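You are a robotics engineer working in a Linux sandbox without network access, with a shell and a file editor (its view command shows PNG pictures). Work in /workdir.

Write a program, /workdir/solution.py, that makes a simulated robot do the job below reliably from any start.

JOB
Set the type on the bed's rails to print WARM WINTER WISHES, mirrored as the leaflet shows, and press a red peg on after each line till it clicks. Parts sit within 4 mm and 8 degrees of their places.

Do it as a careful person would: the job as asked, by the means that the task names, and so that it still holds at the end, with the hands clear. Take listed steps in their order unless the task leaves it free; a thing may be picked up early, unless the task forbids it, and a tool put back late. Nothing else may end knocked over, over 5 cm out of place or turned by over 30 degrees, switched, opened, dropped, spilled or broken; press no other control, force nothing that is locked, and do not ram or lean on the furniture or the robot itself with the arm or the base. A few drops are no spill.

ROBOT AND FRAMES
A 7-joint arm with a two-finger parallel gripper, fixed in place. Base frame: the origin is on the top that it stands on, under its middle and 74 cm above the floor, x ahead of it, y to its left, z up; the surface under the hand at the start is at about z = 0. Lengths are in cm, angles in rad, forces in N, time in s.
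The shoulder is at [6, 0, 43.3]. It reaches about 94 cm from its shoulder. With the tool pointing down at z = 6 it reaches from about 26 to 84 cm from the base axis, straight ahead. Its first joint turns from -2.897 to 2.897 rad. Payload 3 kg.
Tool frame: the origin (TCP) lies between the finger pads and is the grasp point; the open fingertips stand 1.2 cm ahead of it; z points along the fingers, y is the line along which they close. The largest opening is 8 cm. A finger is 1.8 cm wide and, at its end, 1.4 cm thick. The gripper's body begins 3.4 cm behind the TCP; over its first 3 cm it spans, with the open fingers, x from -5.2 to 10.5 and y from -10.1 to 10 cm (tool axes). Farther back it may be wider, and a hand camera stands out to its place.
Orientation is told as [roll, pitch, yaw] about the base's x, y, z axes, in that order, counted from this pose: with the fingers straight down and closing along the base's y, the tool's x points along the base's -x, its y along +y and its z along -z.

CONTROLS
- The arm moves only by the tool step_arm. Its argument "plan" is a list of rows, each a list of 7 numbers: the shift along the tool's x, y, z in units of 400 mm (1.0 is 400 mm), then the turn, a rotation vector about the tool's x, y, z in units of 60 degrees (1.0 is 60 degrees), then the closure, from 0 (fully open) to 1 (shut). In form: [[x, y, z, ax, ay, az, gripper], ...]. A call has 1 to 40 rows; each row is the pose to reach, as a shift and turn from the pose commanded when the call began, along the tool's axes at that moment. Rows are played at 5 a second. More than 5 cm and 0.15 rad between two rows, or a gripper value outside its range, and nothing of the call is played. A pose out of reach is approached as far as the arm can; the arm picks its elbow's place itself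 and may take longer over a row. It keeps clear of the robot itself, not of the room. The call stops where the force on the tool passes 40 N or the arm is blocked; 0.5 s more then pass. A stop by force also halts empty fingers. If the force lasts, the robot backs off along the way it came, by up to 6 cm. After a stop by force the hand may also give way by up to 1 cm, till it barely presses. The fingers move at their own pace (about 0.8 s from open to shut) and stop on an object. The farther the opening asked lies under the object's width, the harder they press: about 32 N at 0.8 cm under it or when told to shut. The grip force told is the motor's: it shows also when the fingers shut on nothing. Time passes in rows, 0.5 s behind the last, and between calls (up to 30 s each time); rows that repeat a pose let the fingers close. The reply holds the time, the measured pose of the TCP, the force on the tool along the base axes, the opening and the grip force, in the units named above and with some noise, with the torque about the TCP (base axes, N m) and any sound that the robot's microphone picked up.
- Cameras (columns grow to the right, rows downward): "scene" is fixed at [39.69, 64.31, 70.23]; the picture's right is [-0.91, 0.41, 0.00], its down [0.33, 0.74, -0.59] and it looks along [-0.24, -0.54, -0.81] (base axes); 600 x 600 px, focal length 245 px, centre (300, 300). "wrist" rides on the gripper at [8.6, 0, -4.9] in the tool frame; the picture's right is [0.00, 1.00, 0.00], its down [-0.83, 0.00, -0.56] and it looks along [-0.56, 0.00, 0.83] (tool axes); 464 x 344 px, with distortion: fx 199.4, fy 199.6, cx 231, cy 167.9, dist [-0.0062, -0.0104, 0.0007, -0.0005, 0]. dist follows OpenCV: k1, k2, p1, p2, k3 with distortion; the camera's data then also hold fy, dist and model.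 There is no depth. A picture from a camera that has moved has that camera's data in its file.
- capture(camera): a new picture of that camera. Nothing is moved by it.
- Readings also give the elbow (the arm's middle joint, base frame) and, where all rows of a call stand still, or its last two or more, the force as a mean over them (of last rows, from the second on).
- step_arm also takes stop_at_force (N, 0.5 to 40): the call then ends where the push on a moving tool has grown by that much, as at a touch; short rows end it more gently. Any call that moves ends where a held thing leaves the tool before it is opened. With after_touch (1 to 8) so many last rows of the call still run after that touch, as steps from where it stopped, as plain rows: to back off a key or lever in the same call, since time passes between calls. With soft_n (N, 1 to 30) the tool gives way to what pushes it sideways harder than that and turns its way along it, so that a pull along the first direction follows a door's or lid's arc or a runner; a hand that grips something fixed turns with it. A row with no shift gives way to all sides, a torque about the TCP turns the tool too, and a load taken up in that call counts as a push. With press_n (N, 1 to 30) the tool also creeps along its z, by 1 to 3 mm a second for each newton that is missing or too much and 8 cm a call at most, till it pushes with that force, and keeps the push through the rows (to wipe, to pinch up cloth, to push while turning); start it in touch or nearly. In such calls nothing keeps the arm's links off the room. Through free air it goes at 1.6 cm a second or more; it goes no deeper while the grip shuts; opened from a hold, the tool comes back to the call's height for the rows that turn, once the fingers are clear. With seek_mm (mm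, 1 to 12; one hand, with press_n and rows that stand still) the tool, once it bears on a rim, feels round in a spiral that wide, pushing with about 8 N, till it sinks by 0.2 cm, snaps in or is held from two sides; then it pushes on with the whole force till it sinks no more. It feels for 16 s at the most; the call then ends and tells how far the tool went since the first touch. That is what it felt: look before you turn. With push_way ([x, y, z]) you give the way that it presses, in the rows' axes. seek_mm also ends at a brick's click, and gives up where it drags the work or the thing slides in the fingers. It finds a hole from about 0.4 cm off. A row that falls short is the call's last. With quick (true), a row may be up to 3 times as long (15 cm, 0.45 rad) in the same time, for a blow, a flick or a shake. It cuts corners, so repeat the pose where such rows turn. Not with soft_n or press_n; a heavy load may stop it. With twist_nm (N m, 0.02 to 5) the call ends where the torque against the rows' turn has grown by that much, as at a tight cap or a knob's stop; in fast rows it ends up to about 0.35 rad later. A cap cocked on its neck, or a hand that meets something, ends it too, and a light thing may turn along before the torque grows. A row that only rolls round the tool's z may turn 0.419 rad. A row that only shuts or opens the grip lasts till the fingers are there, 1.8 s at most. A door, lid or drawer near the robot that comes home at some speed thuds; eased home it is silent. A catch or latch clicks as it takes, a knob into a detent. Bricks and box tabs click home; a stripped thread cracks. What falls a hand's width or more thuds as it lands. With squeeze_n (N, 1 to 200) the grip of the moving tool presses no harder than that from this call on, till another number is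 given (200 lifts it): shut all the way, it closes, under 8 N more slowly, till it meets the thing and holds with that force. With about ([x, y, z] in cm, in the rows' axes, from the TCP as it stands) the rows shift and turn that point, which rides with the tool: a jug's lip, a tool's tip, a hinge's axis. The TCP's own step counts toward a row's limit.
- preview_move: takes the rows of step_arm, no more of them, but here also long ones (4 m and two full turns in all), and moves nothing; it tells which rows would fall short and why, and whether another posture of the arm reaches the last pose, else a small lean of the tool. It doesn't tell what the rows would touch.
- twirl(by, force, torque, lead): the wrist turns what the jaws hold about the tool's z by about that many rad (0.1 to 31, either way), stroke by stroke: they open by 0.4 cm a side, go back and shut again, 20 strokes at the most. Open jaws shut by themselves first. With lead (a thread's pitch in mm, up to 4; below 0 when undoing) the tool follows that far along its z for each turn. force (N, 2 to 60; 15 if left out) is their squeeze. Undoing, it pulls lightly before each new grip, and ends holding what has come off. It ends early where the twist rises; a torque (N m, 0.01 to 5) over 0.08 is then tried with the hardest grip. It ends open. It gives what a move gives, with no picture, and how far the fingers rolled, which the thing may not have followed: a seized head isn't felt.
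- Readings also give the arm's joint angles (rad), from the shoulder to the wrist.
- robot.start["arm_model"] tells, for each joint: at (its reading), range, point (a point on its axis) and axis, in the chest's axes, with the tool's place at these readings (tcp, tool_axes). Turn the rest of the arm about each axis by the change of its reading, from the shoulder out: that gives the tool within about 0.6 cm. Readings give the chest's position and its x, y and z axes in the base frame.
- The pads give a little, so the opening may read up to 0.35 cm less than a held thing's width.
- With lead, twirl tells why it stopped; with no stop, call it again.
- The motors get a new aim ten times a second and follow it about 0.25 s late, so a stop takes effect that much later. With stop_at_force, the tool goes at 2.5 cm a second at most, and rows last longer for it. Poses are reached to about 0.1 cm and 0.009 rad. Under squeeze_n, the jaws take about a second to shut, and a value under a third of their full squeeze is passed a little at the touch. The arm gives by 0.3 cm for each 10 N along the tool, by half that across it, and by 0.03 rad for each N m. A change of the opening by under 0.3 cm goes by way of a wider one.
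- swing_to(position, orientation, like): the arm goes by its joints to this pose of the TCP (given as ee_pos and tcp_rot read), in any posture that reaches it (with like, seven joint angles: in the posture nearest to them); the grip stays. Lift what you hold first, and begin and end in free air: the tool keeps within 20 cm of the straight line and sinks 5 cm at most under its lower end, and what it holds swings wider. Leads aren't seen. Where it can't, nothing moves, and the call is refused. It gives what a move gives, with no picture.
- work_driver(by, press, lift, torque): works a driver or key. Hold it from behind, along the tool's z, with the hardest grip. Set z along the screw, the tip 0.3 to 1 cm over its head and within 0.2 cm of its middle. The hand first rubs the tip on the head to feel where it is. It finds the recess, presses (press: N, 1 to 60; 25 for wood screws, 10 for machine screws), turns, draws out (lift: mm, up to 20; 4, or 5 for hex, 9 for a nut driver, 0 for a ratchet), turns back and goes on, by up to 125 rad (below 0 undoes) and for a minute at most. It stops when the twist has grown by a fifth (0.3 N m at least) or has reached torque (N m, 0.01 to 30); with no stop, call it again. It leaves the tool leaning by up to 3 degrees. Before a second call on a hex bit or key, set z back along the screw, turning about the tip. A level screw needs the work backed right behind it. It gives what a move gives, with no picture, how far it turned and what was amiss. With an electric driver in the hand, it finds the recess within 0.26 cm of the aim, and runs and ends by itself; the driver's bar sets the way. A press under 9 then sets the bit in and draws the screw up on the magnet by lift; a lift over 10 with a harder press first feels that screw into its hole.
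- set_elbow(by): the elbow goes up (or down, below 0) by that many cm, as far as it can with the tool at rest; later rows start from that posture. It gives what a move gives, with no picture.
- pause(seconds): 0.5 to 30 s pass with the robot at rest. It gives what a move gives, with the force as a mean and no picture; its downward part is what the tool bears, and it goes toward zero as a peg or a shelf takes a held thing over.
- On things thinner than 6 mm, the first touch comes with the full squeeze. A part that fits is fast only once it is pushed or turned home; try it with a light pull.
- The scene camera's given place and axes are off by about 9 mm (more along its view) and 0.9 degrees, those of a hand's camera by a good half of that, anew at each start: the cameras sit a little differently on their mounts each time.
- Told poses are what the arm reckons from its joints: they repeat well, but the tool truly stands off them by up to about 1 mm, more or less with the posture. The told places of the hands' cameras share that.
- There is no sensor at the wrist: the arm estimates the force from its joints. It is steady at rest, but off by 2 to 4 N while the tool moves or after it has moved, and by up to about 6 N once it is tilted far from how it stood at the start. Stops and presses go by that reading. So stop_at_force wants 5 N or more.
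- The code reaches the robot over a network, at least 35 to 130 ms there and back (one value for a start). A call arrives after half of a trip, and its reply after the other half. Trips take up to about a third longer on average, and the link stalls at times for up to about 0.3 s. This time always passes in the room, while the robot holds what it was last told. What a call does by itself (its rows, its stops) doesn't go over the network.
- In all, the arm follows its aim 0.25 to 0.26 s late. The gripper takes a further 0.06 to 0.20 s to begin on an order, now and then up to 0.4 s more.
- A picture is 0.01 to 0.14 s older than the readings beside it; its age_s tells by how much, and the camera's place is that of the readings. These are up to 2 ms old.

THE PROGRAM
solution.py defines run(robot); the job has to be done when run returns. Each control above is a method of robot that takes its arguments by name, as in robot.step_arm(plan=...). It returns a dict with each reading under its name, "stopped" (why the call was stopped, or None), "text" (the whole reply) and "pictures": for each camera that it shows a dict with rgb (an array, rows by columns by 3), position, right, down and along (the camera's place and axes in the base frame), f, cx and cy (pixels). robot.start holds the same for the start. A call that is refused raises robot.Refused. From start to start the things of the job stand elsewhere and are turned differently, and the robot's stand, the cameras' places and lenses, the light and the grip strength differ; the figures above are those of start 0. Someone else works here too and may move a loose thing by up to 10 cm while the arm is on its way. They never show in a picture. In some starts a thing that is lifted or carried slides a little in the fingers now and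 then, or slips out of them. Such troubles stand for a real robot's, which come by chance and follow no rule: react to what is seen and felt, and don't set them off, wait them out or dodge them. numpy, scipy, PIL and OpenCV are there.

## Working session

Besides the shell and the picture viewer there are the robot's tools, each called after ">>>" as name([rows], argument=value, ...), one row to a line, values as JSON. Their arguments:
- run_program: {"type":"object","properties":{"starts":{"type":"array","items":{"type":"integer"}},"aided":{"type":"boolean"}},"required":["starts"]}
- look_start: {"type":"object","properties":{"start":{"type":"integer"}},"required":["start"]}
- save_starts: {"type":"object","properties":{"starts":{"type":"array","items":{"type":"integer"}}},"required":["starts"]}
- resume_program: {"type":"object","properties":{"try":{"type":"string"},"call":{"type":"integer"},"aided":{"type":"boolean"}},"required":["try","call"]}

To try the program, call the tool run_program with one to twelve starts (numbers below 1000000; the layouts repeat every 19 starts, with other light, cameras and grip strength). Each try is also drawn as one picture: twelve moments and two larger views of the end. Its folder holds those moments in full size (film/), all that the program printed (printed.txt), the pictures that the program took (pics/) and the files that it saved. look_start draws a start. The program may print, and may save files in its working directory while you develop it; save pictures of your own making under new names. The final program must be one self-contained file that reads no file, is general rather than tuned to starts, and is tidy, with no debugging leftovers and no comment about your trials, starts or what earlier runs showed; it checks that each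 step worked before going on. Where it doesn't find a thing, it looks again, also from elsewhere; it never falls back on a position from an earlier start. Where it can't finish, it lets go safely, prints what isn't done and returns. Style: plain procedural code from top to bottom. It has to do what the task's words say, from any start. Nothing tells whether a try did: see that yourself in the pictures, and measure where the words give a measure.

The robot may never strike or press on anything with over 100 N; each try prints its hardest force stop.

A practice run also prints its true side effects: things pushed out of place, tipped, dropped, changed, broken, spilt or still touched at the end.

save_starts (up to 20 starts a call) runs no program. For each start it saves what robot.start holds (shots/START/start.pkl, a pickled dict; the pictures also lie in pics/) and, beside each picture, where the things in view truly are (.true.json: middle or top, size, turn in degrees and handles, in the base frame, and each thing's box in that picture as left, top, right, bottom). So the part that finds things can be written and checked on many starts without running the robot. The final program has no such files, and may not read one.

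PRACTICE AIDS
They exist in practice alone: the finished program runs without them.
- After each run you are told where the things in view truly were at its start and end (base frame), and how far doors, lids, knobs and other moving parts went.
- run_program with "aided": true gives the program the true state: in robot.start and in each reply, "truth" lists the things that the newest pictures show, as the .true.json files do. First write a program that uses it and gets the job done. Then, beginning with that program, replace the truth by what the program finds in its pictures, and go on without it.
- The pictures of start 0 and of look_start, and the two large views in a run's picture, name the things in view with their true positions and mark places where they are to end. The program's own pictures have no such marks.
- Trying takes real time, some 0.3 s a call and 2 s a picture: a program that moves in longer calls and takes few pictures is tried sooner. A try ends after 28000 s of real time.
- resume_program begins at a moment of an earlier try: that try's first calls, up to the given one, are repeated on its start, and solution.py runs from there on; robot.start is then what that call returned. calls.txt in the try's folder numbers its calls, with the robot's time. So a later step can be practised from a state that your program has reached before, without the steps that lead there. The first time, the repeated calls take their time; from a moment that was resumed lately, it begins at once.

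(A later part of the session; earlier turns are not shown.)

```bash
cd /workdir && cat src/60_parts.py
```

```text
# ---------------------------------------------------------------- fitting a part to pictures

def new_part(kind, frame, width=None):
    size = (2 * PEG_RADIUS, 2 * PEG_RADIUS, PEG_HEIGHT) if kind == PEG else (width or WIDTHS[kind], BLOCK_LENGTH, BLOCK_HEIGHT)
    return SimpleNamespace(kind=kind, pose=frame, size=np.array(size), read=0.0, slot=None, tries=0, examined=False)


def corners_of(part):
    if part.kind != PEG:
        return carry(part.pose, grid(*[(-half, half) for half in part.size / 2]))
    angles, ends = grid(np.radians(np.arange(0, 360, 15)), (-0.5, 0.5)).T
    return carry(part.pose, np.c_[np.cos(angles) * PEG_RADIUS, np.sin(angles) * PEG_RADIUS, ends * PEG_HEIGHT])


def ground(points):
    """The height of the table, the mat or the bed under points."""
    at = local(now.bed, points)[..., :2]
    on_mat = (np.abs(at - MAT_MIDDLE) < np.array(MAT_SIZE) / 2 + MAT_RIM).all(-1)
    return np.where((np.abs(at) < np.array(BED_SIZE) / 2).all(-1), BED_TOP, on_mat * MAT_TOP)


def learn_wood(views):
    """Notes the table's colour, against which all other colours are judged."""
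    spots = carry(now.bed, grid(np.arange(-44, 44.0, 2), (-17, -14, -11, 20), [0]))
    seen = np.vstack([sample(view.rgb, project(view, spots))[sees(view, spots, 40)] for view in views])
    logs = np.log(seen + 10.0)
    now.wood = np.float32(np.median(logs - logs.mean(1, keepdims=True), 0))


def hue(view, mix):
    """A map of how far the picture's colour differs from the table's in one way."""
    if mix not in view.maps:
        logs = np.log(cv2.GaussianBlur(view.rgb.astype(np.float32), (0, 0), 0.7) + 10)
        view.maps[mix] = (logs - now.wood) @ np.float32(mix)
    return view.maps[mix]


def sees(view, points, within=100):
    eye = camera_of(view)[:3, 3]
    return (sample(open_view(view), project(view, points)) > 0.99) & (np.linalg.norm(points - eye, axis=-1) < within)


@lru_cache(None)
def part_edges(kind, width):
    """Points on a part's edges, with their directions, the normals of the two faces there and their sort."""
    rows = []

    def add(start, end, one, other, sort, spacing):
        points, directions, _ = edge_points([(start, end)], spacing, min(0.1, np.linalg.norm(end - start) / 4))
        rows.extend((point, direction, one, other, (sort,) * 3) for point, direction in zip(points, directions))

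    if kind == PEG:
        angles = np.radians(np.arange(0, 361, 10))
        ring, axis = np.c_[np.cos(angles), np.sin(angles), 0 * angles], UP * PEG_HEIGHT / 2
        foot, shoulder = PEG_RADIUS * ring - axis, PEG_RADIUS * ring + axis - PEG_CHAMFER * UP
        crown = (PEG_RADIUS - PEG_CHAMFER) * ring + axis
        for k, outward in enumerate(unit(ring[:-1] + ring[1:])):
            add(foot[k], shoulder[k], turn(z=-np.radians(10)) @ outward, outward, ROUND, 0.25)
            add(foot[k], foot[k + 1], -UP, outward, ROUND, 1)
            add(shoulder[k], shoulder[k + 1], outward, outward + UP, ROUND, 1)
            add(crown[k], crown[k + 1], UP, outward + UP, CROWN, 1)
    else:
        end, slit, foot = BLOCK_LENGTH / 2, GROOVE_WIDTH / 2, -BLOCK_HEIGHT / 2
        top, roof, across = -foot - RELIEF, foot + GROOVE_DEPTH, np.array([width / 2, 0, 0])
        profile = np.array([(0, slit, foot), (0, end, foot), (0, end, top), (0, -end, top), (0, -end, foot),
                            (0, -slit, foot), (0, -slit, roof), (0, slit, roof)])
        normals = np.cross(np.roll(profile, -1, 0) - profile, across)
        for k, (a, b) in enumerate(zip(profile, np.roll(profile, -1, 0))):
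            for side in (-across, across):
                if k < 5:
                    add(a + side, b + side, side, normals[k], CREASE, 0.3)
                else:
                    add(*(a + side, b + side)[::1 if side[0] > 0 else -1], side, side, DARK, 0.12)
            if k in (0, 5):
                add(*(a - across, a + across)[::1 if k else -1], -UP, -UP, DARK, 0.3)
            elif k < 5:
                add(a - across, a + across, normals[k - 1], normals[k], CREASE, 0.3)
        for polygon in GLYPHS.get(kind, []):
            corners = np.c_[np.array(polygon) / 10, np.full(len(polygon), -foot)]
            for a, b in zip(corners, np.roll(corners, -1, 0)):
                add(a, b, UP, np.cross(UP, b - a), GLYPH, 0.25)
    points, directions, one, other, sorts = np.array(rows, float).transpose(1, 0, 2)
    return points, directions, unit(one), unit(other), sorts[:, 0]


def facing_edges(part, eyes):
    """The part's edge points as eyes in its own frame see them, and which of them show."""
    points, _, one, other, sorts = part_edges(part.kind, part.size[0])
    sight = unit(eyes[..., None, :] - points)
    first, second = (sight * one).sum(-1), (sight * other).sum(-1)
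    shown = np.select([sorts == CREASE, sorts == ROUND, sorts == CROWN],
                      [np.maximum(first, second) > 0.1, first * second < 0, (first > 0.1) | (first * second < 0)], first > 0.3)
    near_side = ((sorts == GLYPH) & (second > 0))[..., None]
    if part.kind in GLYPHS:
        beside = points + 0.1 * other + np.where(near_side, RELIEF, -RELIEF) * sight / np.maximum(first, 0.3)[..., None]
        shown &= (sorts != GLYPH) | (sample(glyph_picture(part.kind), beside[..., :2] * 20 + 40) < 0.4) & (
            np.abs(beside[..., :2]) < part.size[:2] / 2 + 0.03).all(-1)
    return points - near_side * UP * RELIEF, shown


def other_solids(part):
    """What may hide a part: its neighbours, the mat, the bed, the stops, the leaflet and the stand."""
    return ([(other.pose, other.size / 2) for other in now.parts
             if other is not part and 1.2 < apart(other.pose, part.pose)[0] < 10]
            + [(frame, half - 0.05) for frame, half in fixtures()] + big_solids()[4:6])


def edges_seen(view, part, reach, solids):
    """The part's edge points that a view should show, and what the search across each of them finds."""
    eye = camera_of(view)[:3, 3]
    _, directions, one, other, sorts = part_edges(part.kind, part.size[0])
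    points, shown = facing_edges(part, local(part.pose, eye))
    spots, directions = carry(part.pose, points), directions @ part.pose[:3, :3].T
    shown &= sees(view, spots) & ~hidden(eye, spots + 0.1 * UP, solids)
    places, normals, weights = np.zeros((len(spots), 2)), np.zeros((len(spots), 2)), np.zeros(len(spots))
    outward = np.sign((np.cross(directions, eye - spots) * (spots - part.pose[:3, 3])).sum(1))
    directions = np.where((sorts == ROUND)[:, None], directions * outward[:, None], directions)
    for chosen, mix in ((sorts <= CROWN, None), (sorts == ROUND, RED), (sorts >= DARK, (0, 1.5, 0))):
        chosen = chosen & shown
        if chosen.any():
            image = mixed(view, mix) if mix else tones(view)
            places[chosen], normals[chosen], strength = seek_edges(view, image, spots[chosen], directions[chosen], reach, bool(mix))
            weights[chosen] = strength ** 2 / (strength ** 2 + 0.25 ** 2)
    return spots[shown], places[shown], normals[shown], weights[shown], sorts[shown]


def mixed(view, mix):
    if ("mixed", mix) not in view.maps:
        view.maps["mixed", mix] = tones(view) @ np.float32(mix)
    return view.maps["mixed", mix]


def rest_terms(part):
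    """Equations for a small motion that would set the part down on its ground, if it lies near enough."""
    middle, axes = part.pose[:3, 3], part.pose[:3, :3]
    corners = corners_of(part)
    upward = axes[:, np.abs(axes[2]).argmax()]
    upward = upward * np.sign(upward[2])
    if part.kind == PEG and abs(axes[2, 2]) < 0.7:
        upward = unit(UP - axes[:, 2] * axes[2, 2])
    gap = ground(middle) - middle[2] + ((middle - corners) @ upward).max()
    if upward[2] > 0.985 and abs(gap) < 0.45:
        return np.eye(6)[2:5] * 60, np.r_[gap, np.cross(upward, UP)[:2]] * 60
    lowest = corners[corners[:, 2].argmin()]
    gap = ground(lowest) - lowest[2]
    firm = 15 * (abs(gap) < 0.45)
    return np.r_[UP, np.cross(lowest - middle, UP)][None] * firm, np.array([gap * firm])


def fit_part(part, views, reaches=(3, 2.5, 2, 1.5, 1.5), terms=rest_terms):
    """Moves a part until its edges lie on those in the pictures; its score tells how well they do."""
    solids = other_solids(part)
    for count, reach in enumerate(reaches):
        middle, slopes, misses, weights, sizes = part.pose[:3, 3], [], [], [], []
        for view in views:
            spots, places, normals, weight, sorts = edges_seen(view, part, reach, solids)
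            pixels = project(view, spots + 0.01 * np.eye(4, 3)[:, None])
            slope = ((pixels[:3] - pixels[3]) * normals).sum(2).T / 0.01
            slopes.append(np.c_[slope, np.cross(spots - middle, slope)])
            misses.append(((places - pixels[3]) * normals).sum(1))
            weights.append(weight)
            sizes.append(np.full(len(spots), 1 / np.sum((camera_of(view)[:3, 3] - middle) ** 2)))
        slopes, misses, weights, sizes = (np.concatenate(column) for column in (slopes, misses, weights, sizes))
        rows, wanted = terms(part) if count or len(reaches) < 3 else (np.eye(6)[2:5] * 5, np.zeros(3))
        step = np.zeros(6)
        for _ in range(4):
            robust = weights / (1 + ((misses - slopes @ step) / (0.3 * reach)) ** 2) ** 2
            step = np.linalg.solve(slopes.T @ (slopes * robust[:, None]) + rows.T @ rows + 10 * np.eye(6),
                                   slopes.T @ (robust * misses) + rows.T @ wanted)
        part.pose = pose(middle + step[:3], turn(*step[3:]) @ part.pose[:3, :3])
    support = weights / (1 + ((misses - slopes @ step) / 0.7) ** 4)
    part.score, part.evidence = (support * sizes).sum() / (sizes.sum() + 3 / 400), (support - 0.3).sum()
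    return part


@lru_cache(None)
def glyph_picture(letter):
    """The letter's ink, a pixel to the half millimetre with its middle at 40, as blurred as the camera sees it."""
    picture = np.zeros((81, 81), np.uint8)
    cv2.fillPoly(picture, [np.int32((np.array(polygon) * 2 + 40) * 16) for polygon in GLYPHS[letter]], 255, shift=4)
    return cv2.GaussianBlur(picture.astype(np.float32) / 255, (0, 0), 2.0)


def ink_on(face, points, views):
    """The ink at points of a plane, averaged over the views that face it; None where too few do."""
    spots, total, weight = carry(face, points), 0, 0
    for view in views:
        sight = camera_of(view)[:3, 3] - face[:3, 3]
        squareness = unit(sight) @ face[:3, 2]
        if squareness > 0.25:
            pixels = project(view, spots)
            worth = sample(open_view(view, 2), pixels) * (squareness / (sight @ sight) * 400) ** 3
            total, weight = total + worth * np.clip(sample(hue(view, INK), pixels), 0, 0.45), weight + worth
    return total / (weight + 1e-9) if np.mean(weight > 0) > 0.75 else None


def ink_match(part, views):
    """How well the ink on the block's face agrees with its letter, from 0 to 1."""
    points = grid(np.arange(-1.6, 1.61, 0.08), np.arange(-1.44, 1.45, 0.08), [0])
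    points = points[np.abs(points[:, 0]) < part.size[0] / 2 + 0.1]
    ink = ink_on(part.pose @ pose(UP * (BLOCK_HEIGHT - RELIEF) / 2), points, views)
    if ink is None or ink.std() < 0.025:
        return 0.0
    return np.corrcoef(ink, sample(glyph_picture(part.kind), points[:, :2] * 20 + 40))[0, 1]


# ---------------------------------------------------------------- finding parts

@lru_cache(None)
def glyph_bank():
    """Every letter at every turn, on a disc of points, ready for correlation."""
    cells = grid(np.arange(-13, 14), np.arange(-13, 14))
    cells = cells[np.hypot(*cells.T) < 13.5]
    choices = [(letter, angle) for letter in GLYPHS for angle in np.radians(np.arange(0, 360, 8))]
    bank = np.array([sample(glyph_picture(letter), cells @ turn(z=angle)[:2, :2] * 2.5 + 40) for letter, angle in choices])
    return cells, choices, np.float32(unit(bank - bank.mean(1, keepdims=True)))


def letter_guesses(faces, views, count):
    """The blocks whose letters best explain the ink on one of the given planes."""
    cells, choices, bank = glyph_bank()
    shifts = grid(np.arange(-11, 12), np.arange(-11, 12))
    points = grid(np.arange(-24, 25) / 8, np.arange(-24, 25) / 8, [0])
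    guesses = []
    for face in faces:
        ink = ink_on(face, points, views)
        if ink is not None and ink.std() > 0.015:
            windows = np.float32(ink)[((shifts[:, None] + cells + 24) * [49, 1]).sum(2)]
            windows -= windows.mean(1, keepdims=True)
            match = (windows / (np.linalg.norm(windows, axis=1, keepdims=True) + 0.2)) @ bank.T
            for k in np.argsort(-match.max(0))[:40]:
                shift = shifts[match[:, k].argmax()] / 8
                frame = face @ flat_pose(*shift, choices[k][1], (RELIEF - BLOCK_HEIGHT) / 2)
                guesses.append((match[:, k].max(), new_part(choices[k][0], frame)))
    return distinct([guess for guess in guesses if guess[0] > 0.4], count)


def distinct(guesses, count):
    """The best of scored guesses that differ from each other."""
    kept = []
    for _, part in sorted(guesses, key=lambda guess: -guess[0]):
        if len(kept) < count and not any(other.kind == part.kind and abs(other.size[0] - part.size[0]) < 0.1
                                         and np.all(np.less(apart(other.pose, part.pose), (0.6, 0.35))) for other in kept):
            kept.append(part)
    return kept


def slopes_of(view, blur):
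    """The picture's structure tensor."""
    if ("slopes", blur) not in view.maps:
        across, down = (cv2.Sobel(tones(view), cv2.CV_32F, k, 1 - k, scale=1 / 8) for k in (1, 0))
        tensor = np.dstack([(across * across).sum(2), (across * down).sum(2), (down * down).sum(2)])
        view.maps["slopes", blur] = cv2.GaussianBlur(tensor, (0, 0), blur)
    return view.maps["slopes", blur]


def edge_answers(view, part, frames, shifts):
    """For a part at each pose moved by each shift: how much edge the view shows along its edges, and how much it should."""
    eye, turned = camera_of(view)[:3, 3], frames[:, :3, :3].transpose(0, 2, 1)
    points, shown = facing_edges(part, ((eye - frames[:, :3, 3])[:, None] @ frames[:, :3, :3])[:, 0])
    order = np.argsort(~shown, axis=1, kind="stable")[:, :shown.sum(1).max():2]
    rows = np.arange(len(frames))[:, None]
    spots = points[rows, order] @ turned + frames[:, None, :3, 3]
    along = unit(project(view, spots + 0.05 * part_edges(part.kind, part.size[0])[1][order] @ turned) - project(view, spots))
    middle, seen = frames[0, :3, 3], camera_of(view)
    growth = np.float32(local(seen, middle)[2] / local(seen, middle + shifts)[:, 2])[:, None, None, None]
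    pixels = np.float32(project(view, spots) - project(view, middle)) * growth + np.float32(project(view, middle + shifts))[:, None, None]
    xx, xy, yy = np.moveaxis(sample(slopes_of(view, 0.8), pixels), -1, 0)
    x, y = np.float32(np.moveaxis(along, -1, 0))
    answer = (xx * (y * y - 0.5 * x * x) + yy * (x * x - 0.5 * y * y) - 3 * xy * x * y) / (xx + yy + 0.06)
    worth = shown[rows, order] * sees(view, spots) * 400 / np.sum((eye - middle) ** 2)
    return (np.maximum(answer, 0) * worth).sum(2), worth.sum(1)


def shape_guesses(planes, views, parts, count):
    """Turns and shifts each given part over each plane, and keeps those whose edges fit best."""
    guesses = []
    for plane, part in product(planes, parts):
        shifts = grid(np.arange(-1.4, 1.41, 0.2), np.arange(-1.4, 1.41, 0.2), [0]) @ plane[:3, :3].T
        height = -corners_of(part)[:, 2].min()
        frames = np.array([plane @ flat_pose(0, 0, yaw, height) @ part.pose for yaw in np.radians(np.arange(0, 360, 12))])
        answers = [edge_answers(view, part, frames, shifts) for view in views[:3]]
        match = sum(total for total, _ in answers) / (sum(weight for _, weight in answers) + 5)
        guesses += [(match[:, k].max(), new_part(part.kind, shifted(frames[k], shifts[match[:, k].argmax()]), part.size[0]))
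                    for k in np.argsort(-match.max(0))[:6]]
    return distinct(guesses, count)


def weighted_mean(pairs):
    return np.average(np.array(pairs)[:, 0], weights=np.array(pairs)[:, 1]) if pairs else 0.0


def block_colours(part, views):
    """How well the colours on a block's faces suit its pose, from 0 to 1."""
    points, solids, worth = grid(*[np.linspace(-0.33, 0.33, 4) * size for size in part.size]), other_solids(part), []
    for view, axis in product(views, range(3)):
        eye = local(part.pose, camera_of(view)[:3, 3])
        face = np.unique(np.where(np.arange(3) == axis, np.sign(eye[axis]) * part.size[axis] / 2, points), axis=0)
        spots = carry(part.pose, face)
        spots = spots[sees(view, spots) & ~hidden(camera_of(view)[:3, 3], spots, solids)]
        squareness = unit(eye - face.mean(0))[axis] * np.sign(eye[axis])
        if len(spots) > 8 and squareness > 0.2:
            warm, ink, red = (sample(hue(view, mix), project(view, spots)) for mix in (WARM, INK, RED))
            if axis == 2 and eye[2] > 0:
                good = min(1, np.mean(ink > 0.1) / 0.15) * np.mean((warm > -0.3) & (red < 0.75))
            else:
                good = np.mean((warm > -0.05) & (ink < 0.12))
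            worth.append((good, squareness / (eye @ eye)))
    return weighted_mean(worth)


def peg_colours(part, views):
    """How well the red in the pictures fills a peg's outline and ends there, from 0 to 1."""
    corners, middle, solids, worth = corners_of(part), part.pose[:3, 3], other_solids(part), []
    inner = np.vstack([middle + scale * (corners - middle) for scale in (0.3, 0.6, 0.85)])
    for view in views:
        eye = camera_of(view)[:3, 3]
        spots = inner[sees(view, inner) & ~hidden(eye, inner, solids)]
        if len(spots) > 20:
            red = sample(hue(view, RED), project(view, spots))
            around = cv2.convexHull(np.float32(project(view, middle + 1.25 * (corners - middle))))[:, 0]
            spill = np.mean(sample(hue(view, RED) * open_view(view), around) > max(0.5, 0.75 * np.percentile(red, 80)))
            worth.append((min(1, np.mean(red > 0.3) / 0.55) * (1 - spill), len(spots) / np.sum((eye - middle) ** 2)))
    return weighted_mean(worth)


def find_hole(part, views):
    """Turns a peg's frame so that its hole is at the bottom; tells whether the views show either end."""
    ring = corners_of(new_part(PEG, np.eye(4)))[::2] * [1, 1, 0]
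    votes = []
    for view, end in product(views, (-1, 1)):
        middle = carry(part.pose, UP * end * PEG_HEIGHT / 2)
        eye = camera_of(view)[:3, 3]
        squareness = unit(eye - middle) @ part.pose[:3, 2] * end
        if squareness > 0.4 and sees(view, middle, 30) and not hidden(eye, middle[None], other_solids(part))[0]:
            core, rim = (sample(tones(view), project(view, middle + scale * ring @ part.pose[:3, :3].T))[:, 0] for scale in (0.15, 0.6))
            hole = core.mean() < 0.8 * np.percentile(rim, 30)
            votes.append((end if hole else -end, squareness ** 2 / np.sum((eye - middle) ** 2)))
    if weighted_mean(votes) > 0:
        part.pose = part.pose @ pose(axes=turn(x=np.pi))
    return bool(votes)


def judged(part, views):
    """Fits a guess to the views and weighs its edges, its colours and its letter together."""
    fit_part(part, views)
    if part.kind == PEG:
        part.read = find_hole(part, views)
        part.worth = np.sqrt(part.score) * peg_colours(part, views)
    else:
        part.read = ink_match(part, views) if part.kind in GLYPHS else 0.0
        part.worth = part.score * block_colours(part, views) * (part.read + 0.3 if part.kind in GLYPHS else 1.0)
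    return part


def nearest_views(spot, views, count=4):
    near = [view for view in views if sees(view, spot, 42)]
    return sorted(near, key=lambda view: np.linalg.norm(camera_of(view)[:3, 3] - spot))[:count]


def resting_planes(spot):
    """The level planes near a spot, and the slopes that lean there on an edge of the mat or the bed."""
    levels = [pose((*spot[:2], level)) for level in np.unique(ground(spot + grid((-1.6, 0, 1.6), (-1.6, 0, 1.6), [0])))]
    slopes = []
    for frame, half in fixtures()[:2]:
        at = local(frame, spot)
        for axis in (0, 1):
            if abs(abs(at[axis]) - half[axis]) < 2.8 and abs(at[1 - axis]) < half[1 - axis] + 1.5:
                outward = np.eye(3)[axis] * np.sign(at[axis])
                edge = np.where(np.abs(outward + UP) > 0, (outward + UP) * half, at)
                slopes += [frame @ pose(edge, turn(*np.cross(UP, outward) * tilt)) for tilt in (0.32, 0.41, 0.5)]
    return levels, slopes


def behind_spot(plane, spot, view, height):
    """The plane's frame moved along it, under the point at that height over it which the view sees at the spot."""
    eye, at = local(plane, camera_of(view)[:3, 3]), local(plane, spot)
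    return plane @ pose(eye + (at - eye) * (eye[2] - height) / (eye[2] - at[2]) - height * UP)


def clashes(part):
    """Whether a part would stand inside of a known one."""
    inner = carry(part.pose, grid(*[(-0.3 * size, 0, 0.3 * size) for size in part.size]))
    return any(box_distance((other.pose, other.size / 2), inner).min() < -0.25 for other in now.parts if other is not part)


def identify(spot, views, hints=()):
    """The part that best explains what the views show at a spot, or None; hints are guesses to try as well."""
    views = nearest_views(spot, views)
    if not views:
        return None
    levels, slopes = ([behind_spot(plane, spot, views[0], 1.7) for plane in planes] for planes in resting_planes(spot))
    rests = [np.eye(3), turn(y=np.pi / 2), turn(x=np.pi / 2), turn(x=np.pi)]
    face, tried = pose(UP * BLOCK_HEIGHT), []

    def weigh(guesses):
        tried.extend(part for part in (judged(guess, views) for guess in guesses if not clashes(guess)) if not clashes(part))
        return max(tried, key=lambda part: part.worth * (0.7 if part.kind == UNREAD else 1), default=None)

    weigh([fit_part(new_part(hint.kind, hint.pose, hint.size[0]), views, (5, 4)) for hint in hints])
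    around = spot + grid((-0.8, 0, 0.8), (-0.8, 0, 0.8), [0])
    if np.mean([sample(hue(view, RED), project(view, around)) for view in views[:2]], 0).max() > 0.55:
        upright, lying = ([new_part(PEG, pose(axes=axes))] for axes in rests[:2])
        best = weigh([part for plane in levels + slopes for part in shape_guesses([plane], views, upright, 1)]
                     + shape_guesses(levels, views, lying, 3))
        if best and best.kind == PEG and best.worth > 0.6:
            return best
    best = weigh([part for plane in levels + slopes for part in letter_guesses([plane @ face], views, 2)])
    if best and best.kind in LOOKALIKE_TURNS:
        best = weigh([new_part(best.kind, best.pose @ flat_pose(0, 0, by)) for by in LOOKALIKE_TURNS[best.kind]])
    if best and best.kind in GLYPHS and best.read > 0.85 and best.worth > 0.65:
        return best
    leans = [levels[0] @ pose(UP * 1.7, turn(z=heading) @ turn(y=0.4)) @ pose(UP * 1.1) for heading in np.arange(8) * np.pi / 4]
    blocks = [new_part(UNREAD, pose(axes=axes), width) for axes in rests for width in (1.3, 2.0, 2.4, 3.0)]
    return weigh(letter_guesses(leans, views, 4) + shape_guesses(levels, views, blocks, 12))


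def lively_spots(views, middle, reach):
    """Places near a point where the views show corners in the colours of parts that no known part explains."""
    xs, ys = (np.arange(-far, far, 0.4) + at for at, far in zip(local(now.bed, middle), reach))
    spots = carry(now.bed, grid(xs, ys, [0]))
    spots[:, 2] = ground(spots) + 1.3
    total, weight = 0, 1e-9
    for view in views:
        eye = camera_of(view)[:3, 3]
        usable = (hue(view, WARM) > -0.1) | (hue(view, INK) > 0.2)
        usable = np.uint8(cv2.dilate(np.uint8(usable), np.ones((3, 3))) * open_view(view, 8))
        for part in now.parts + [new_part("W", now.bed @ pose((STOP_FACE + 0.4, rail, BED_TOP + 0.3)), 0.8) for rail in RAILS]:
            grown = part.pose[:3, 3] + 1.25 * (corners_of(part) - part.pose[:3, 3])
            if (local(camera_of(view), grown)[:, 2] > 2).all():
                cv2.fillConvexPoly(usable, cv2.convexHull(np.int32(project(view, grown))), 0)
        tensor = slopes_of(view, 0.8)
        tensor = tensor * (usable / (tensor[..., 0] + tensor[..., 2] + 0.3))[..., None]
        xx, xy, yy = cv2.split(cv2.GaussianBlur(tensor, (0, 0), 7))
        corners = (xx + yy) / 2 - np.hypot((xx - yy) / 2, xy)
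        corners += cv2.GaussianBlur(usable * np.float32(hue(view, INK) > 0.2) / 3, (0, 0), 7)
        worth = (sees(view, spots, 42) & ~hidden(eye, spots, big_solids()[4:6])) / np.sum((spots - eye) ** 2, 1) ** 2
        total, weight = total + worth * sample(corners, project(view, spots)), weight + worth
    lively = np.float32(total / weight).reshape(len(xs), len(ys))
    lively = cv2.GaussianBlur(lively, (0, 0), 1.2)
    peaks = ((lively == cv2.dilate(lively, np.ones((5, 5)))) & (lively > 0.08)).ravel()
    peaks &= np.min([box_distance(solid, spots) for solid in big_solids()[1:5]], 0) > 0.5
    order = np.argsort(-lively.ravel()[peaks])
    return spots[peaks][order], lively.ravel()[peaks][order]


def find_parts(views, middle, reach):
    """Adds the parts that the views show near a point; gives the places that stay unexplained."""
    known, doubts = -1, []
    while len(now.parts) > known:
        known, earlier, doubts = len(now.parts), doubts, []
        for spot, liveliness in zip(*lively_spots(views, middle, reach)):
            if all(box_distance((part.pose, part.size / 2), spot) > 0.3 for part in now.parts):
                part = None if any(np.linalg.norm(spot - other) < 0.5 for other, _ in earlier) else identify(spot, views)
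                if part and part.worth > 0.52:
                    now.parts.append(part)
                else:
                    doubts.append((spot, liveliness))
    return [spot for spot, liveliness in doubts if liveliness > 0.15]
```

```bash
cd /workdir && cat src/70_grasp.py
```

```text
# ---------------------------------------------------------------- choosing grasps and places

def pinch_frames(part):
    """Tool axes that lie square to a part and point most nearly down, each with the part's width between the pads."""
    frames = []
    for spin in np.radians(np.arange(0, 90, 15)) if part.kind == PEG else [0]:
        ways = (part.pose[:3, :3] @ turn(z=spin)).T
        for k, side in product(range(3), (-1, 1)):
            ahead = min((sign * ways[j] for j in range(3) if j != k for sign in (-1, 1)), key=lambda way: way[2])
            if abs(ways[k, 2]) < 0.62:
                frames.append((np.c_[np.cross(side * ways[k], ahead), side * ways[k], ahead], part.size[k]))
    return frames


def grasp_of(part, square, width, lean=0.0, skew=(0.0, 0.0), offset=(0, 0, 0)):
    """A grasp that leans about the closing line and lies askew to the part by the given angles."""
    twist = square @ turn(x=skew[0], z=skew[1]) @ square.T
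    axes, middle = twist @ square @ turn(y=lean), part.pose[:3, 3]
    corners = (corners_of(part) - middle) @ axes
    tool = pose(middle + offset - axes[:, 2] * np.clip(-corners[:, 2].min() - 0.25 - 0.6 * abs(np.sin(2 * lean)), 0.3, 1.2), axes)
    span = 2 * np.abs(corners[:, 1]).max()
    tips = carry(tool, finger_points(span + 0.6)[:18])
    way = rising_way(tool)
    tool = shifted(tool, way * max(0, (ground(tips) + 0.25 - tips[:, 2]).max()) / way[2])
    held = pose(middle, twist @ part.pose[:3, :3])
    pads = local(held, carry(tool, grid(np.linspace(-0.8, 0.8, 5), [0], np.linspace(-0.5, 1.1, 5))))
    cover = np.mean((np.abs(pads) < part.size / 2).all(1))
    return SimpleNamespace(tool=tool, grip=np.linalg.inv(tool) @ held, width=width, span=span, cover=cover,
                           cost=0.6 * abs(lean) + 5 * np.hypot(*skew) + 3 * max(0, 0.5 - cover))


def hand_costs(tools, openings, but, lift=5.0):
    """The cost and the posture for working at each tool pose, coming from above; infinite where that can't be done."""
    tools, openings = np.array(tools), np.broadcast_to(np.round(openings, 1), len(tools))
    costs, postures = np.full(len(tools), np.inf), np.zeros((len(tools), 7))
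    solids = big_solids() + small_solids(but)
    rises = np.array([rising_way(tool) for tool in tools])
    body, fingers = clearance(tools, HAND_POINTS, solids), np.zeros(len(tools))
    for opening in np.unique(openings):
        chosen = (openings == opening) & (body > 0.3)
        if chosen.any():
            sweep = tools[chosen].copy()
            fingers[chosen] = 3
            for _ in range(4):
                fingers[chosen] = np.minimum(fingers[chosen], clearance(sweep, finger_points(opening), solids))
                sweep[:, :3, 3] += 0.7 * rises[chosen]
    free = np.flatnonzero(fingers > 0.1)
    if len(free):
        above = tools[free].copy()
        above[:, :3, 3] += lift * rises[free]
        high, reached_high = solve_joints(above)
        low, reached_low = solve_joints(tools[free], high)
        room = np.min([body[free], arm_clearance(low), arm_clearance(high), clearance(above, HAND_POINTS, solids)], 0)
        cost = (posture_strain(low) + posture_strain(high)) / 2 + np.clip(1.3 - room, 0, 1) + 4 * np.clip(0.22 - fingers[free], 0, 1)
        costs[free], postures[free] = np.where(reached_high & reached_low & (room > 0.3), cost, np.inf), high
    return costs, postures


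def best_grasp(part, grasps):
    """The cheapest of the grasps that the hand can make, with its opening and posture, or None."""
    grasps = [grasp for grasp in grasps if grasp.cover > 0.25 and grasp.tool[2, 2] < -0.45 and np.isfinite(grasp.cost)]
    neighbours = [(other.pose, other.size / 2) for other in now.parts if other is not part and apart(other.pose, part.pose)[0] < 4]
    grasps = [grasp for grasp in grasps if clearance([grasp.tool], finger_points(grasp.span), neighbours)[0] > 0.05]
    best = None
    for slack, extra in ((1.4, 0.0), (0.7, 0.4), (0.42, 1.2)):
        if not grasps or best and best.total < extra + 0.5:
            break
        costs, postures = hand_costs([grasp.tool for grasp in grasps], [grasp.span + slack for grasp in grasps], part)
        costs += extra + np.array([grasp.cost for grasp in grasps]) + 0.25 * np.abs(postures - now.joints).max(1)
        k = costs.argmin()
        if np.isfinite(costs[k]) and (best is None or costs[k] < best.total):
            best = SimpleNamespace(**vars(grasps[k]), total=costs[k], opening=grasps[k].span + slack, posture=postures[k])
    return best


def direct_grasp(part, goal):
    """A grasp from straight over the part's face with which it can also be set at its goal."""
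    grasps = []
    for square, width in pinch_frames(part):
        if square[:, 2] @ part.pose[:3, 2] > -0.9 or part.kind != PEG and abs(square[:, 1] @ part.pose[:3, 1]) < 0.9:
            continue
        for flip, lean in product((0, np.pi) if part.kind in SYMMETRIC + PEG else (0,), (0, -0.12, 0.12)):
            spin = np.arctan2(*(square[:, 1] @ part.pose[:3, :2])[::-1]) - np.pi / 2 if part.kind == PEG else 0
            turned = new_part(part.kind, part.pose @ flat_pose(0, 0, flip + spin))
            aside = 0 if part.kind == PEG else max(0, 1.15 + abs(lean) - part.size[0] / 2)
            grasp = grasp_of(turned, square, width, lean, offset=-aside * turned.pose[:3, 0])
            grasp.cost += 4 * abs(lean)
            grasps.append(grasp)
    if grasps:
        costs, _ = hand_costs([goal @ pose(UP * 0.1) @ np.linalg.inv(grasp.grip) for grasp in grasps], grasps[0].width, part, 3.0)
        for grasp, cost in zip(grasps, costs):
            grasp.cost += cost
    return best_grasp(part, grasps)


def landings(part, grip):
    """Ways to set a held part down on level ground: tool poses over the origin, their costs and the turns still due."""
    results = []
    held = new_part(part.kind, grip, part.size[0])
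    ways = [sign * grip[:3, k] for k in range(3) for sign in (-1, 1)]
    if part.kind == PEG:
        side = unit(np.cross(grip[:3, 2], (0, 1, 0)) if abs(grip[1, 2]) < 0.7 else -UP)
        ways = [grip[:3, 2], -grip[:3, 2], side, -side]
    for way in ways:
        if way[2] < 0.1 and abs(way[1]) < 0.7:
            across = unit((0, 1, 0) - way * way[1])
            level = np.array([np.cross(across, way), across, way])
            lean, due = np.arctan2(way[0], -way[2]), 1 - round(way @ grip[:3, 2])
            for tilt in np.arange(0, 0.41, 0.08):
                axes = turn(y=-np.sign(lean) * tilt) @ level
                tool = pose(-axes @ grip[:3, 3], axes)
                tool[2, 3] -= carry(tool, corners_of(held))[:, 2].min()
                if carry(tool, HAND_POINTS)[:, 2].min() > 0.45 and carry(tool, finger_points(4.0))[:, 2].min() > 0.12 and axes[2, 2] < -0.55:
                    results.append((tool, 0.5 * abs(lean) + 4 * tilt + 4 * due, due))
    return results


def shifting_grasp(part):
    """A grasp, however awkward, that lets the part be set down elsewhere and as nearly face up as can be."""
    skews = [skew for skew in product((0, -0.2, 0.2, -0.4, 0.4), repeat=2) if np.hypot(*skew) < 0.5]
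    best = None
    for chosen in (skews[:1], skews[1:]):
        grasps = []
        for (square, width), lean in product(pinch_frames(part), np.arange(-1.2, 1.21, 0.15)):
            if (square @ turn(y=lean))[2, 2] < -0.3:
                landing = min((cost for _, cost, _ in landings(part, grasp_of(part, square, width, lean).grip)), default=np.inf)
                for skew in chosen if np.isfinite(landing) else ():
                    grasps.append(grasp_of(part, square, width, lean, skew))
                    grasps[-1].cost += landing
        best = min(filter(None, (best, best_grasp(part, grasps))), key=lambda grasp: grasp.total, default=None)
        if best and best.total < 3:
            break
    return best


def free_places(part):
    """Level places in the open and in easy reach, the handiest first."""
    spots = carry(now.bed, grid(np.arange(-30, 31, 2.0), np.arange(-20, 13, 2.0), [0]))
    around = ground(spots[:, None] + grid((-3, 0, 3), (-3, 0, 3), [0]))
    spots[:, 2] = around[:, 0]
    others = [(other.pose, other.size / 2) for other in now.parts if other is not part] + fixtures()[1:2]
    room = np.min([box_distance(solid, spots + UP) for solid in others], 0)
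    reach = np.linalg.norm(spots[:, :2] - now.joint_points[0, :2], axis=1)
    costs = 0.02 * np.linalg.norm(spots - part.pose[:3, 3], axis=1) + 0.1 * np.clip(np.abs(reach - 48) - 8, 0, 50) + np.clip(6 - room, 0, 9)
    order = [k for k in np.argsort(costs) if np.ptp(around[k]) == 0 and room[k] > 3]
    kept = []
    for k in order:
        if len(kept) < 6 and all(np.linalg.norm(spots[k] - spots[j]) > 5 for j in kept):
            kept.append(k)
    return spots[kept], costs[kept]


def best_landing(part, grip, opening):
    """The tool pose and posture for setting a held part down in the open, or None."""
    choices = [(flat_pose(*spot[:2], yaw, spot[2]) @ tool, cost + place_cost)
               for tool, cost, _ in sorted(landings(part, grip), key=lambda landing: landing[1])[:8]
               for spot, place_cost in zip(*free_places(part)) for yaw in np.radians(np.arange(0, 360, 30))]
    if not choices:
        return None
    tools, costs = (np.array(column) for column in zip(*choices))
    extra, postures = hand_costs(tools, opening, part)
    costs = costs + extra + 0.25 * np.abs(postures - now.joints).max(1)
    return (tools[costs.argmin()], postures[costs.argmin()]) if np.isfinite(costs.min()) else None
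```

```bash
cd /workdir && cat src/80_hand.py | head -400
```

```text
# ---------------------------------------------------------------- keeping track of the parts

def loose_parts():
    return [part for part in now.parts if part.slot is None and part is not now.held]


def forget(part):
    now.parts = [other for other in now.parts if other is not part]


def look_again(part, views):
    """Replaces what is known of a part by what the views show in its place; if they show none, looks all round."""
    forget(part)
    seen = identify(part.pose[:3, 3], views, [part])
    DBG('again', part.kind, *((seen.kind, seen.size[0], seen.worth, seen.read, seen.pose[:3, 3] - part.pose[:3, 3], 'tilt', np.degrees(np.arccos(np.clip(seen.pose[2, 2], -1, 1)))) if seen else ()))
    if seen is None or seen.worth < 0.5:
        search_near(part.pose[:3, 3])
        return False
    if seen.kind == part.kind == PEG and not seen.read:
        seen.read = part.read
        if seen.pose[:3, 2] @ part.pose[:3, 2] < 0:
            seen.pose = seen.pose @ pose(axes=turn(x=np.pi))
    vars(part).update(vars(seen), tries=part.tries, examined=part.examined)
    now.parts.append(part)
    return True


def examine(part):
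    """Looks at a part from close by; at a lying peg also along its axis, so that its ends show."""
    spot, axis = part.pose[:3, 3], part.pose[:3, 2]
    views = views_around(spot, 15)
    if part.kind == PEG and abs(axis[2]) < 0.7:
        for end in (-axis, axis):
            views += look_at(spot, 15, 0.85, np.arctan2(end[1], end[0]))
    part.examined = True
    look_again(part, views)


def rescan(views, middle, reach):
    """Brings the list of loose parts near a point up to date; gives the places that stay unexplained."""
    for part in loose_parts():
        near = [view for view in nearest_views(part.pose[:3, 3], views) if sees(view, corners_of(part), 32).all()]
        if near and np.all(np.abs(local(now.bed, part.pose[:3, 3]) - local(now.bed, middle))[:2] < reach):
            if judged(new_part(part.kind, part.pose, part.size[0]), near).worth < 0.5:
                forget(part)
    doubts = find_parts(views, middle, reach)
    DBG('scan', ''.join(sorted(part.kind for part in loose_parts())), len(now.parts), [local(now.bed, d)[:2].round().tolist() for d in doubts])
    return doubts


def views_around(spot, distance):
    """Two pictures of a spot from different sides."""
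    views = look_at(spot, distance, 0.35)
    return views + look_at(spot, distance, 0.5, yaw_of(now.tool) + np.pi + 1.3 * np.sign(now.joints[6] + 0.8))


def search_near(spot):
    """Looks for a part that is no longer where it was."""
    spot = np.r_[spot[:2], ground(spot) + 1.2]
    for doubt in rescan(views_around(spot, 24), spot, (15, 15))[:3]:
        rescan(views_around(doubt, 15), doubt, (4, 4))


def tour(stations, swerve=0.0):
    views = []
    for x, y, distance, slant, heading in stations:
        views += look_at(carry(now.bed, (x, y, 1.5)), distance, slant, yaw_of(now.bed) + heading + swerve)
    return views


def search_table(views):
    now.parts = [part for part in now.parts if part.slot]
    now.doubts = rescan(views, carry(now.bed, (0, -1, 0)), (52, 32))


# ---------------------------------------------------------------- taking and setting down

def grip_terms(part):
    """Equations for a small motion that would set a held part square and centred between the pads."""
    closing, axes = now.tool[:3, 1], part.pose[:3, :3]
    nearest = axes[:, np.abs(closing @ axes).argmax()]
    nearest = nearest * np.sign(nearest @ closing)
    if part.kind == PEG and abs(closing @ axes[:, 2]) < 0.7:
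        nearest = unit(closing - axes[:, 2] * (closing @ axes[:, 2]))
    expected = now.tool @ now.grip
    rows, wanted = np.zeros((6, 6)), np.zeros(6)
    rows[:3, :3], rows[3:, 3:] = now.tool[:3, :3].T, now.tool[:3, :3].T
    wanted[:3] = (expected[:3, 3] - part.pose[:3, 3]) @ now.tool[:3, :3]
    wanted[1] = closing @ (now.tool[:3, 3] - part.pose[:3, 3])
    wanted[3:] = np.cross(nearest, closing) @ now.tool[:3, :3]
    wanted[4] = rotation_vector(expected[:3, :3] @ axes.T) @ closing
    firm = np.array([2, 20, 2, 100, 6, 100])
    return rows * firm[:, None], wanted * firm


def holding():
    """Whether the fingers still hold the part; if not, it is looked for."""
    if now.held and now.reply["gripper_width"] < 0.9:
        part, now.held = now.held, None
        DBG('LOST', part.kind, local(now.bed, now.tool[:3, 3]))
        forget(part)
        play([now.tool], 3.0)
        search_near(now.tool[:3, 3])
    return now.held is not None


def measure_grip(view):
    """The held part as a wrist picture shows it, where it may have slid and turned between the pads."""
    view.opening = 9.0
    part, middle = now.held, now.held.pose[:3, 3]
    frames = np.array([pose(middle, turn(*now.tool[:3, 1] * angle) @ part.pose[:3, :3]) for angle in np.arange(-0.8, 0.81, 0.05)])
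    shifts = grid(np.arange(-1.2, 1.21, 0.08), [0], np.arange(-0.6, 1.21, 0.05)) @ now.tool[:3, :3].T
    total, weight = edge_answers(view, part, frames, shifts)
    match = total - 0.25 * weight
    guesses = [new_part(part.kind, shifted(frames[k], shifts[match[:, k].argmax()]), part.size[0]) for k in np.argsort(-match.max(0))[:10]]
    guesses.append(new_part(part.kind, part.pose, part.size[0]))
    for guess in guesses:
        fit_part(guess, [view], (3, 2, 1.5, 1.5), grip_terms)
        distance, angle = apart(guess.pose, part.pose)
        guess.worth = guess.evidence - min(8, 10 * distance + 40 * angle)
    return max(guesses, key=lambda guess: guess.worth)


def check_grip():
    seen = measure_grip(snap())
    change = np.linalg.inv(now.tool) @ seen.pose @ np.linalg.inv(now.grip)
    DBG('grip', now.held.kind, seen.score, (change @ now.grip)[:3, 3] - now.grip[:3, 3], np.degrees(rotation_vector(change[:3, :3])), now.reply['gripper_width'])
    now.held.pose, now.grip = seen.pose, np.linalg.inv(now.tool) @ seen.pose


def over_grasp(grasp, height):
    return shifted(grasp.tool, height * rising_way(grasp.tool))


def take(part, plan):
    """Looks closely at a part, grips it as the plan says and lifts it; tells whether the hand then holds it."""
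    grasp = plan(part)
    for _ in range(3):
        if not (grasp and travel(over_grasp(grasp, 5), grasp.posture, grasp.opening) and look_again(part, [snap()])):
            return False
        grasp = plan(part)
        if grasp and np.all(np.less(apart(now.tool, over_grasp(grasp, 5)), (1.5, 0.3))):
            break
    if not (grasp and travel(over_grasp(grasp, 3.2), grasp.posture, grasp.opening)):
        return False
    if creep(grasp.tool, 8):
        play([grasp.tool], 0.0)
        DBG('shut', now.reply['gripper_width'], grasp.width, grasp.total, np.degrees(np.arccos(-now.tool[2, 2])), np.array(now.reply['force']))
        if -0.4 < now.reply["gripper_width"] - grasp.width < 0.3:
            now.held, now.grip = part, shifted(grasp.grip, local(now.tool, grasp.tool[:3, 3]) * [1, 0, 1])
            rise(4.0)
            return holding()
        play([now.tool], grasp.opening)
    rise(5.0)
    part.examined = False
    return False


def holding_at(place):
    """The tool pose that puts the held part at a pose."""
    return place @ np.linalg.inv(now.grip)


def let_go(opening):
    part, now.held = now.held, None
    play([now.tool] * 2, opening)
    rise(5.0)
    return part


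def set_aside():
    """Sets the held part down in the open, as nearly face up as the hand can."""
    opening = now.reply["gripper_width"] + 1.2
    check_grip()
    for _ in range(3):
        landing = best_landing(now.held, now.grip, opening)
        DBG('aside', *((local(now.bed, landing[0][:3, 3]), np.degrees(np.arccos(-landing[0][2, 2])), np.degrees(np.arccos(np.clip((landing[0] @ now.grip)[2, 2], -1, 1)))) if landing else ()))
        arrived = landing and travel(shifted(landing[0], 3 * UP), landing[1])
        if not holding():
            return
        planned = now.grip
        check_grip()
        if arrived and apart(planned, now.grip)[1] < 0.15:
            break
    gap = corners_of(now.held)[:, 2].min() - ground(now.held.pose[:3, 3])
    if creep(shifted(now.tool, min(0, 1.0 - gap) * UP), 8):
        creep(shifted(now.tool, -1.25 * UP), 6, 0.15)
    if holding():
        part = let_go(opening)
        look_again(part, [snap()])


# ---------------------------------------------------------------- seating the parts

def kind_for(slot):
    row, column = slot
    return (LINES[row] + PEG)[column]


def slot_pose(slot, short=0.0):
    """Where a block or, after the last block of a line, the peg belongs; a block may be left short of it."""
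    row, column = slot
    if kind_for(slot) == PEG:
        return now.bed @ pose((STUDS[row], RAILS[row], BED_TOP + PEG_HEIGHT / 2))
    widths = np.array([WIDTHS[letter] for letter in LINES[row]])
    widths += (RAIL_LENGTHS[row] - widths.sum()) / len(widths)
    along = STOP_FACE - widths[:column].sum() - widths[column] / 2 - short
    return now.bed @ pose((along, RAILS[row], BED_TOP + BLOCK_HEIGHT / 2))


def shortfall(slot):
    """How far short of its slot the robot's stand makes the hand leave a block; the next block pushes it home."""
    choices = grid(np.arange(0, 5, 0.25), (0, np.pi))
    tools = [slot_pose(slot, short) @ pose(0.9 * UP, turn(z=way) @ DOWN) for short, way in choices]
    return choices[np.argmax(clearance(tools, HAND_POINTS, big_solids()) > 0.4), 0]


def entry_of(slot):
    """How far short of its slot a block has to come down."""
    return max(shortfall(slot), shortfall((slot[0], max(0, slot[1] - 1))))


def open_slots(slots):
    return [slot for slot in slots if all(part.slot != slot for part in now.parts)]


def held_offset(goal):
    return local(goal, now.held.pose[:3, 3])


def held_by(goal, *offset):
    """The tool pose that holds the part at an offset from its goal."""
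    return holding_at(goal @ pose(offset))


def grip_suits_slot():
    """Whether the part sits upright in the fingers, with their tips clear of its neighbour and of the bed."""
    half = now.held.size / 2
    tips = local(now.grip, finger_points(now.reply["gripper_width"]))
    tips = tips[tips[:, 2] < half[2]]
    return now.grip[2, 2] < -0.93 and np.all(tips[:, 0] < half[0] + 0.03) and np.all(tips[:, 2] > 0.2 - half[2])


def seat_block(goal, back):
    """Lowers the held block short of its place, feels for the rail to either side and slides the block up."""
    play(line(now.tool, held_by(goal, -back - 0.15, 0, 2.8)))
    if not creep(held_by(goal, -back - 0.1, 0, 1.0), 7, 0.4):
        return False
    for aside in now.rail_offset + np.array([0, 0.1, -0.1, 0.2, -0.2]):
        play([held_by(goal, -back, aside, 0.85)])
        creep(held_by(goal, -back, aside, -0.4), 6, 0.1)
        DBG('down', held_offset(goal), aside, np.array(now.reply['force']) @ goal[:3, :3])
        if held_offset(goal)[2] < 0.22 or now.reply["gripper_width"] < 0.9:
            break
    else:
        return False
    now.rail_offset = 0.7 * aside
    for lift in (0.05, 0.0, 0.0):
        if held_offset(goal)[0] < -0.1:
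            creep(shifted(now.tool, lift * UP - held_offset(goal)[0] * goal[:3, 0]), 12, 0.12)
            DBG('slid', held_offset(goal), np.array(now.reply['force']) @ goal[:3, :3])
    return True


def seat_peg(goal):
    """Presses the held peg on its stud; tells whether it clicked."""
    play(line(now.tool, held_by(goal, 0, 0, 2.8)))
    if not creep(held_by(goal, 0, 0, 1.6), 7, 0.4):
        return False
    play([held_by(goal, 0, 0, 1.5)])
    creep(held_by(goal, 0, 0, -0.4), 6, 0.1)
    DBG('down', held_offset(goal), np.array(now.reply['force']) @ goal[:3, :3])
    if "snap" not in str(now.reply.get("heard")) and now.reply["gripper_width"] > 0.9:
        play([now.tool] * 2, press_n=15, seek_mm=4)
        DBG('sought', held_offset(goal), np.array(now.reply['force']) @ goal[:3, :3])
    return "snap" in str(now.reply.get("heard"))


def shown_in_place(part, goal, views):
    """Whether one of the views shows a part seated at its goal."""
    forget(part)
    for view in nearest_views(goal[:3, 3], views):
        seen = judged(fit_part(new_part(part.kind, goal), [view], (4, 3)), [view])
        DBG('placed', part.kind, seen.worth, seen.read, local(goal, seen.pose[:3, 3]), np.degrees(rotation_vector(goal[:3, :3].T @ seen.pose[:3, :3])))
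        distance, angle = apart(seen.pose, goal)
        if seen.worth > 0.45 and distance < 0.33 and seen.pose[2, 2] > 0.995 and (angle < 0.1 or part.kind == PEG):
            part.pose = goal
            now.parts.append(part)
            return True
    now.parts.append(part)
    return False


def in_place(part, goal, views):
    return shown_in_place(part, goal, views) or shown_in_place(part, goal, views_around(goal[:3, 3], 15))


def deliver(slot):
    """Carries the held part to its slot and seats it; tells whether it then stands there."""
    part, short = now.held, shortfall(slot)
    goal, back = slot_pose(slot, short), entry_of(slot) - short + 0.2
    for attempt in range(3):
        tool = held_by(goal, -back - 0.15, 0, 3.6)
        arrived = travel(tool, solve_joints([tool])[0][0])
        if not holding():
            return False
        if not arrived:
            continue
        check_grip()
        if not grip_suits_slot():
            DBG('UNSUITED', now.grip)
            break
        seated = seat_peg(goal) if part.kind == PEG else seat_block(goal, back + 0.2 * attempt)
        if not holding():
            return False
        if seated:
            let_go(now.reply["gripper_width"] + (0.9 if part.kind == PEG else 0.42))
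            for other in now.parts:
                if other.slot and other.slot[0] == slot[0]:
                    other.pose = slot_pose(other.slot, short)
            part.slot = slot if in_place(part, goal, [snap()]) else None
            part.examined = False
            return part.slot is not None
        rise(3.6 - held_offset(goal)[2])
    if holding():
        set_aside()
    search_near(goal[:3, 3])
    return False


def strays_on_bed(parts):
    """The loose parts that lie in the way of the lines, the highest and the farthest from the stops first."""
    zone = box((-9.5, -8.3, 0), (8.5, 8.3, 9), now.bed)
    strays = [part for part in parts if box_distance(zone, corners_of(part)).min() < 0]
    return sorted(strays, key=lambda part: local(now.bed, part.pose[:3, 3]) @ (1, 0, -10))


def in_surplus(part):
    """Whether more parts of this kind seem to be there than the job has, so that one of them was misread."""
    return sum(other.kind == part.kind for other in now.parts) > "".join(line + PEG for line in LINES).count(part.kind)


def fill(slot):
    """Finds a part for a slot and sets it there; tells whether that worked."""
    kind, searches = kind_for(slot), [0.8, -0.8]
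    entry = slot_pose(slot, entry_of(slot))

    def slot_grasp(part):
        return direct_grasp(part, entry) if part.kind == kind else None

    def clearing_grasp(part):
        return strays_on_bed([part]) and part.kind != UNREAD and direct_grasp(part, part.pose) or shifting_grasp(part)

    for _ in range(30):
        CHECK(('fill', slot, kind))
        loose = sorted((part for part in loose_parts() if part.tries < 6), key=lambda part: part.tries)
        strays = strays_on_bed(loose)
        fitting = [part for part in loose if part.kind == kind and all(stray is part for stray in strays)]
        handy = [(grasp.total + part.tries, part) for part in fitting for grasp in [slot_grasp(part)]
                 if grasp and grasp.total < 3 + 2 * part.tries]
        awkward = strays or fitting or [part for part in loose if part.kind == UNREAD and kind != PEG]
        suspects = [part for part in loose if in_surplus(part) and not part.examined]
        if handy:
            part = min(handy, key=lambda choice: choice[0])[1]
            part.tries += 1
            if take(part, slot_grasp) and deliver(slot):
                return True
        elif awkward and not awkward[0].examined and (strays or not awkward[0].read):
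            examine(awkward[0])
        elif awkward:
            awkward[0].tries += 1
            if take(awkward[0], clearing_grasp):
                set_aside()
        elif now.doubts:
            doubt = now.doubts.pop(0)
            rescan(views_around(doubt, 15), doubt, (5, 5))
        elif suspects:
            examine(suspects[0])
        elif searches:
            search_table(tour(BED_VIEWS[:3] + TABLE_VIEWS, searches.pop()))
        else:
            break
    return False


def check_slots():
    """Looks over all that is set; a part that is amiss counts as loose again, with the rest of its line."""
    views = tour(BED_VIEWS[1:])
    for part in sorted((part for part in now.parts if part.slot), key=lambda part: part.slot):
        if part.slot and not in_place(part, slot_pose(part.slot), views):
            row, column = part.slot
            DBG('AMISS', part.slot)
            for other in now.parts:
                if other.slot and other.slot[0] == row and other.slot[1] >= column:
                    other.slot, other.tries, other.examined = None, 0, False


def complete(slots):
```

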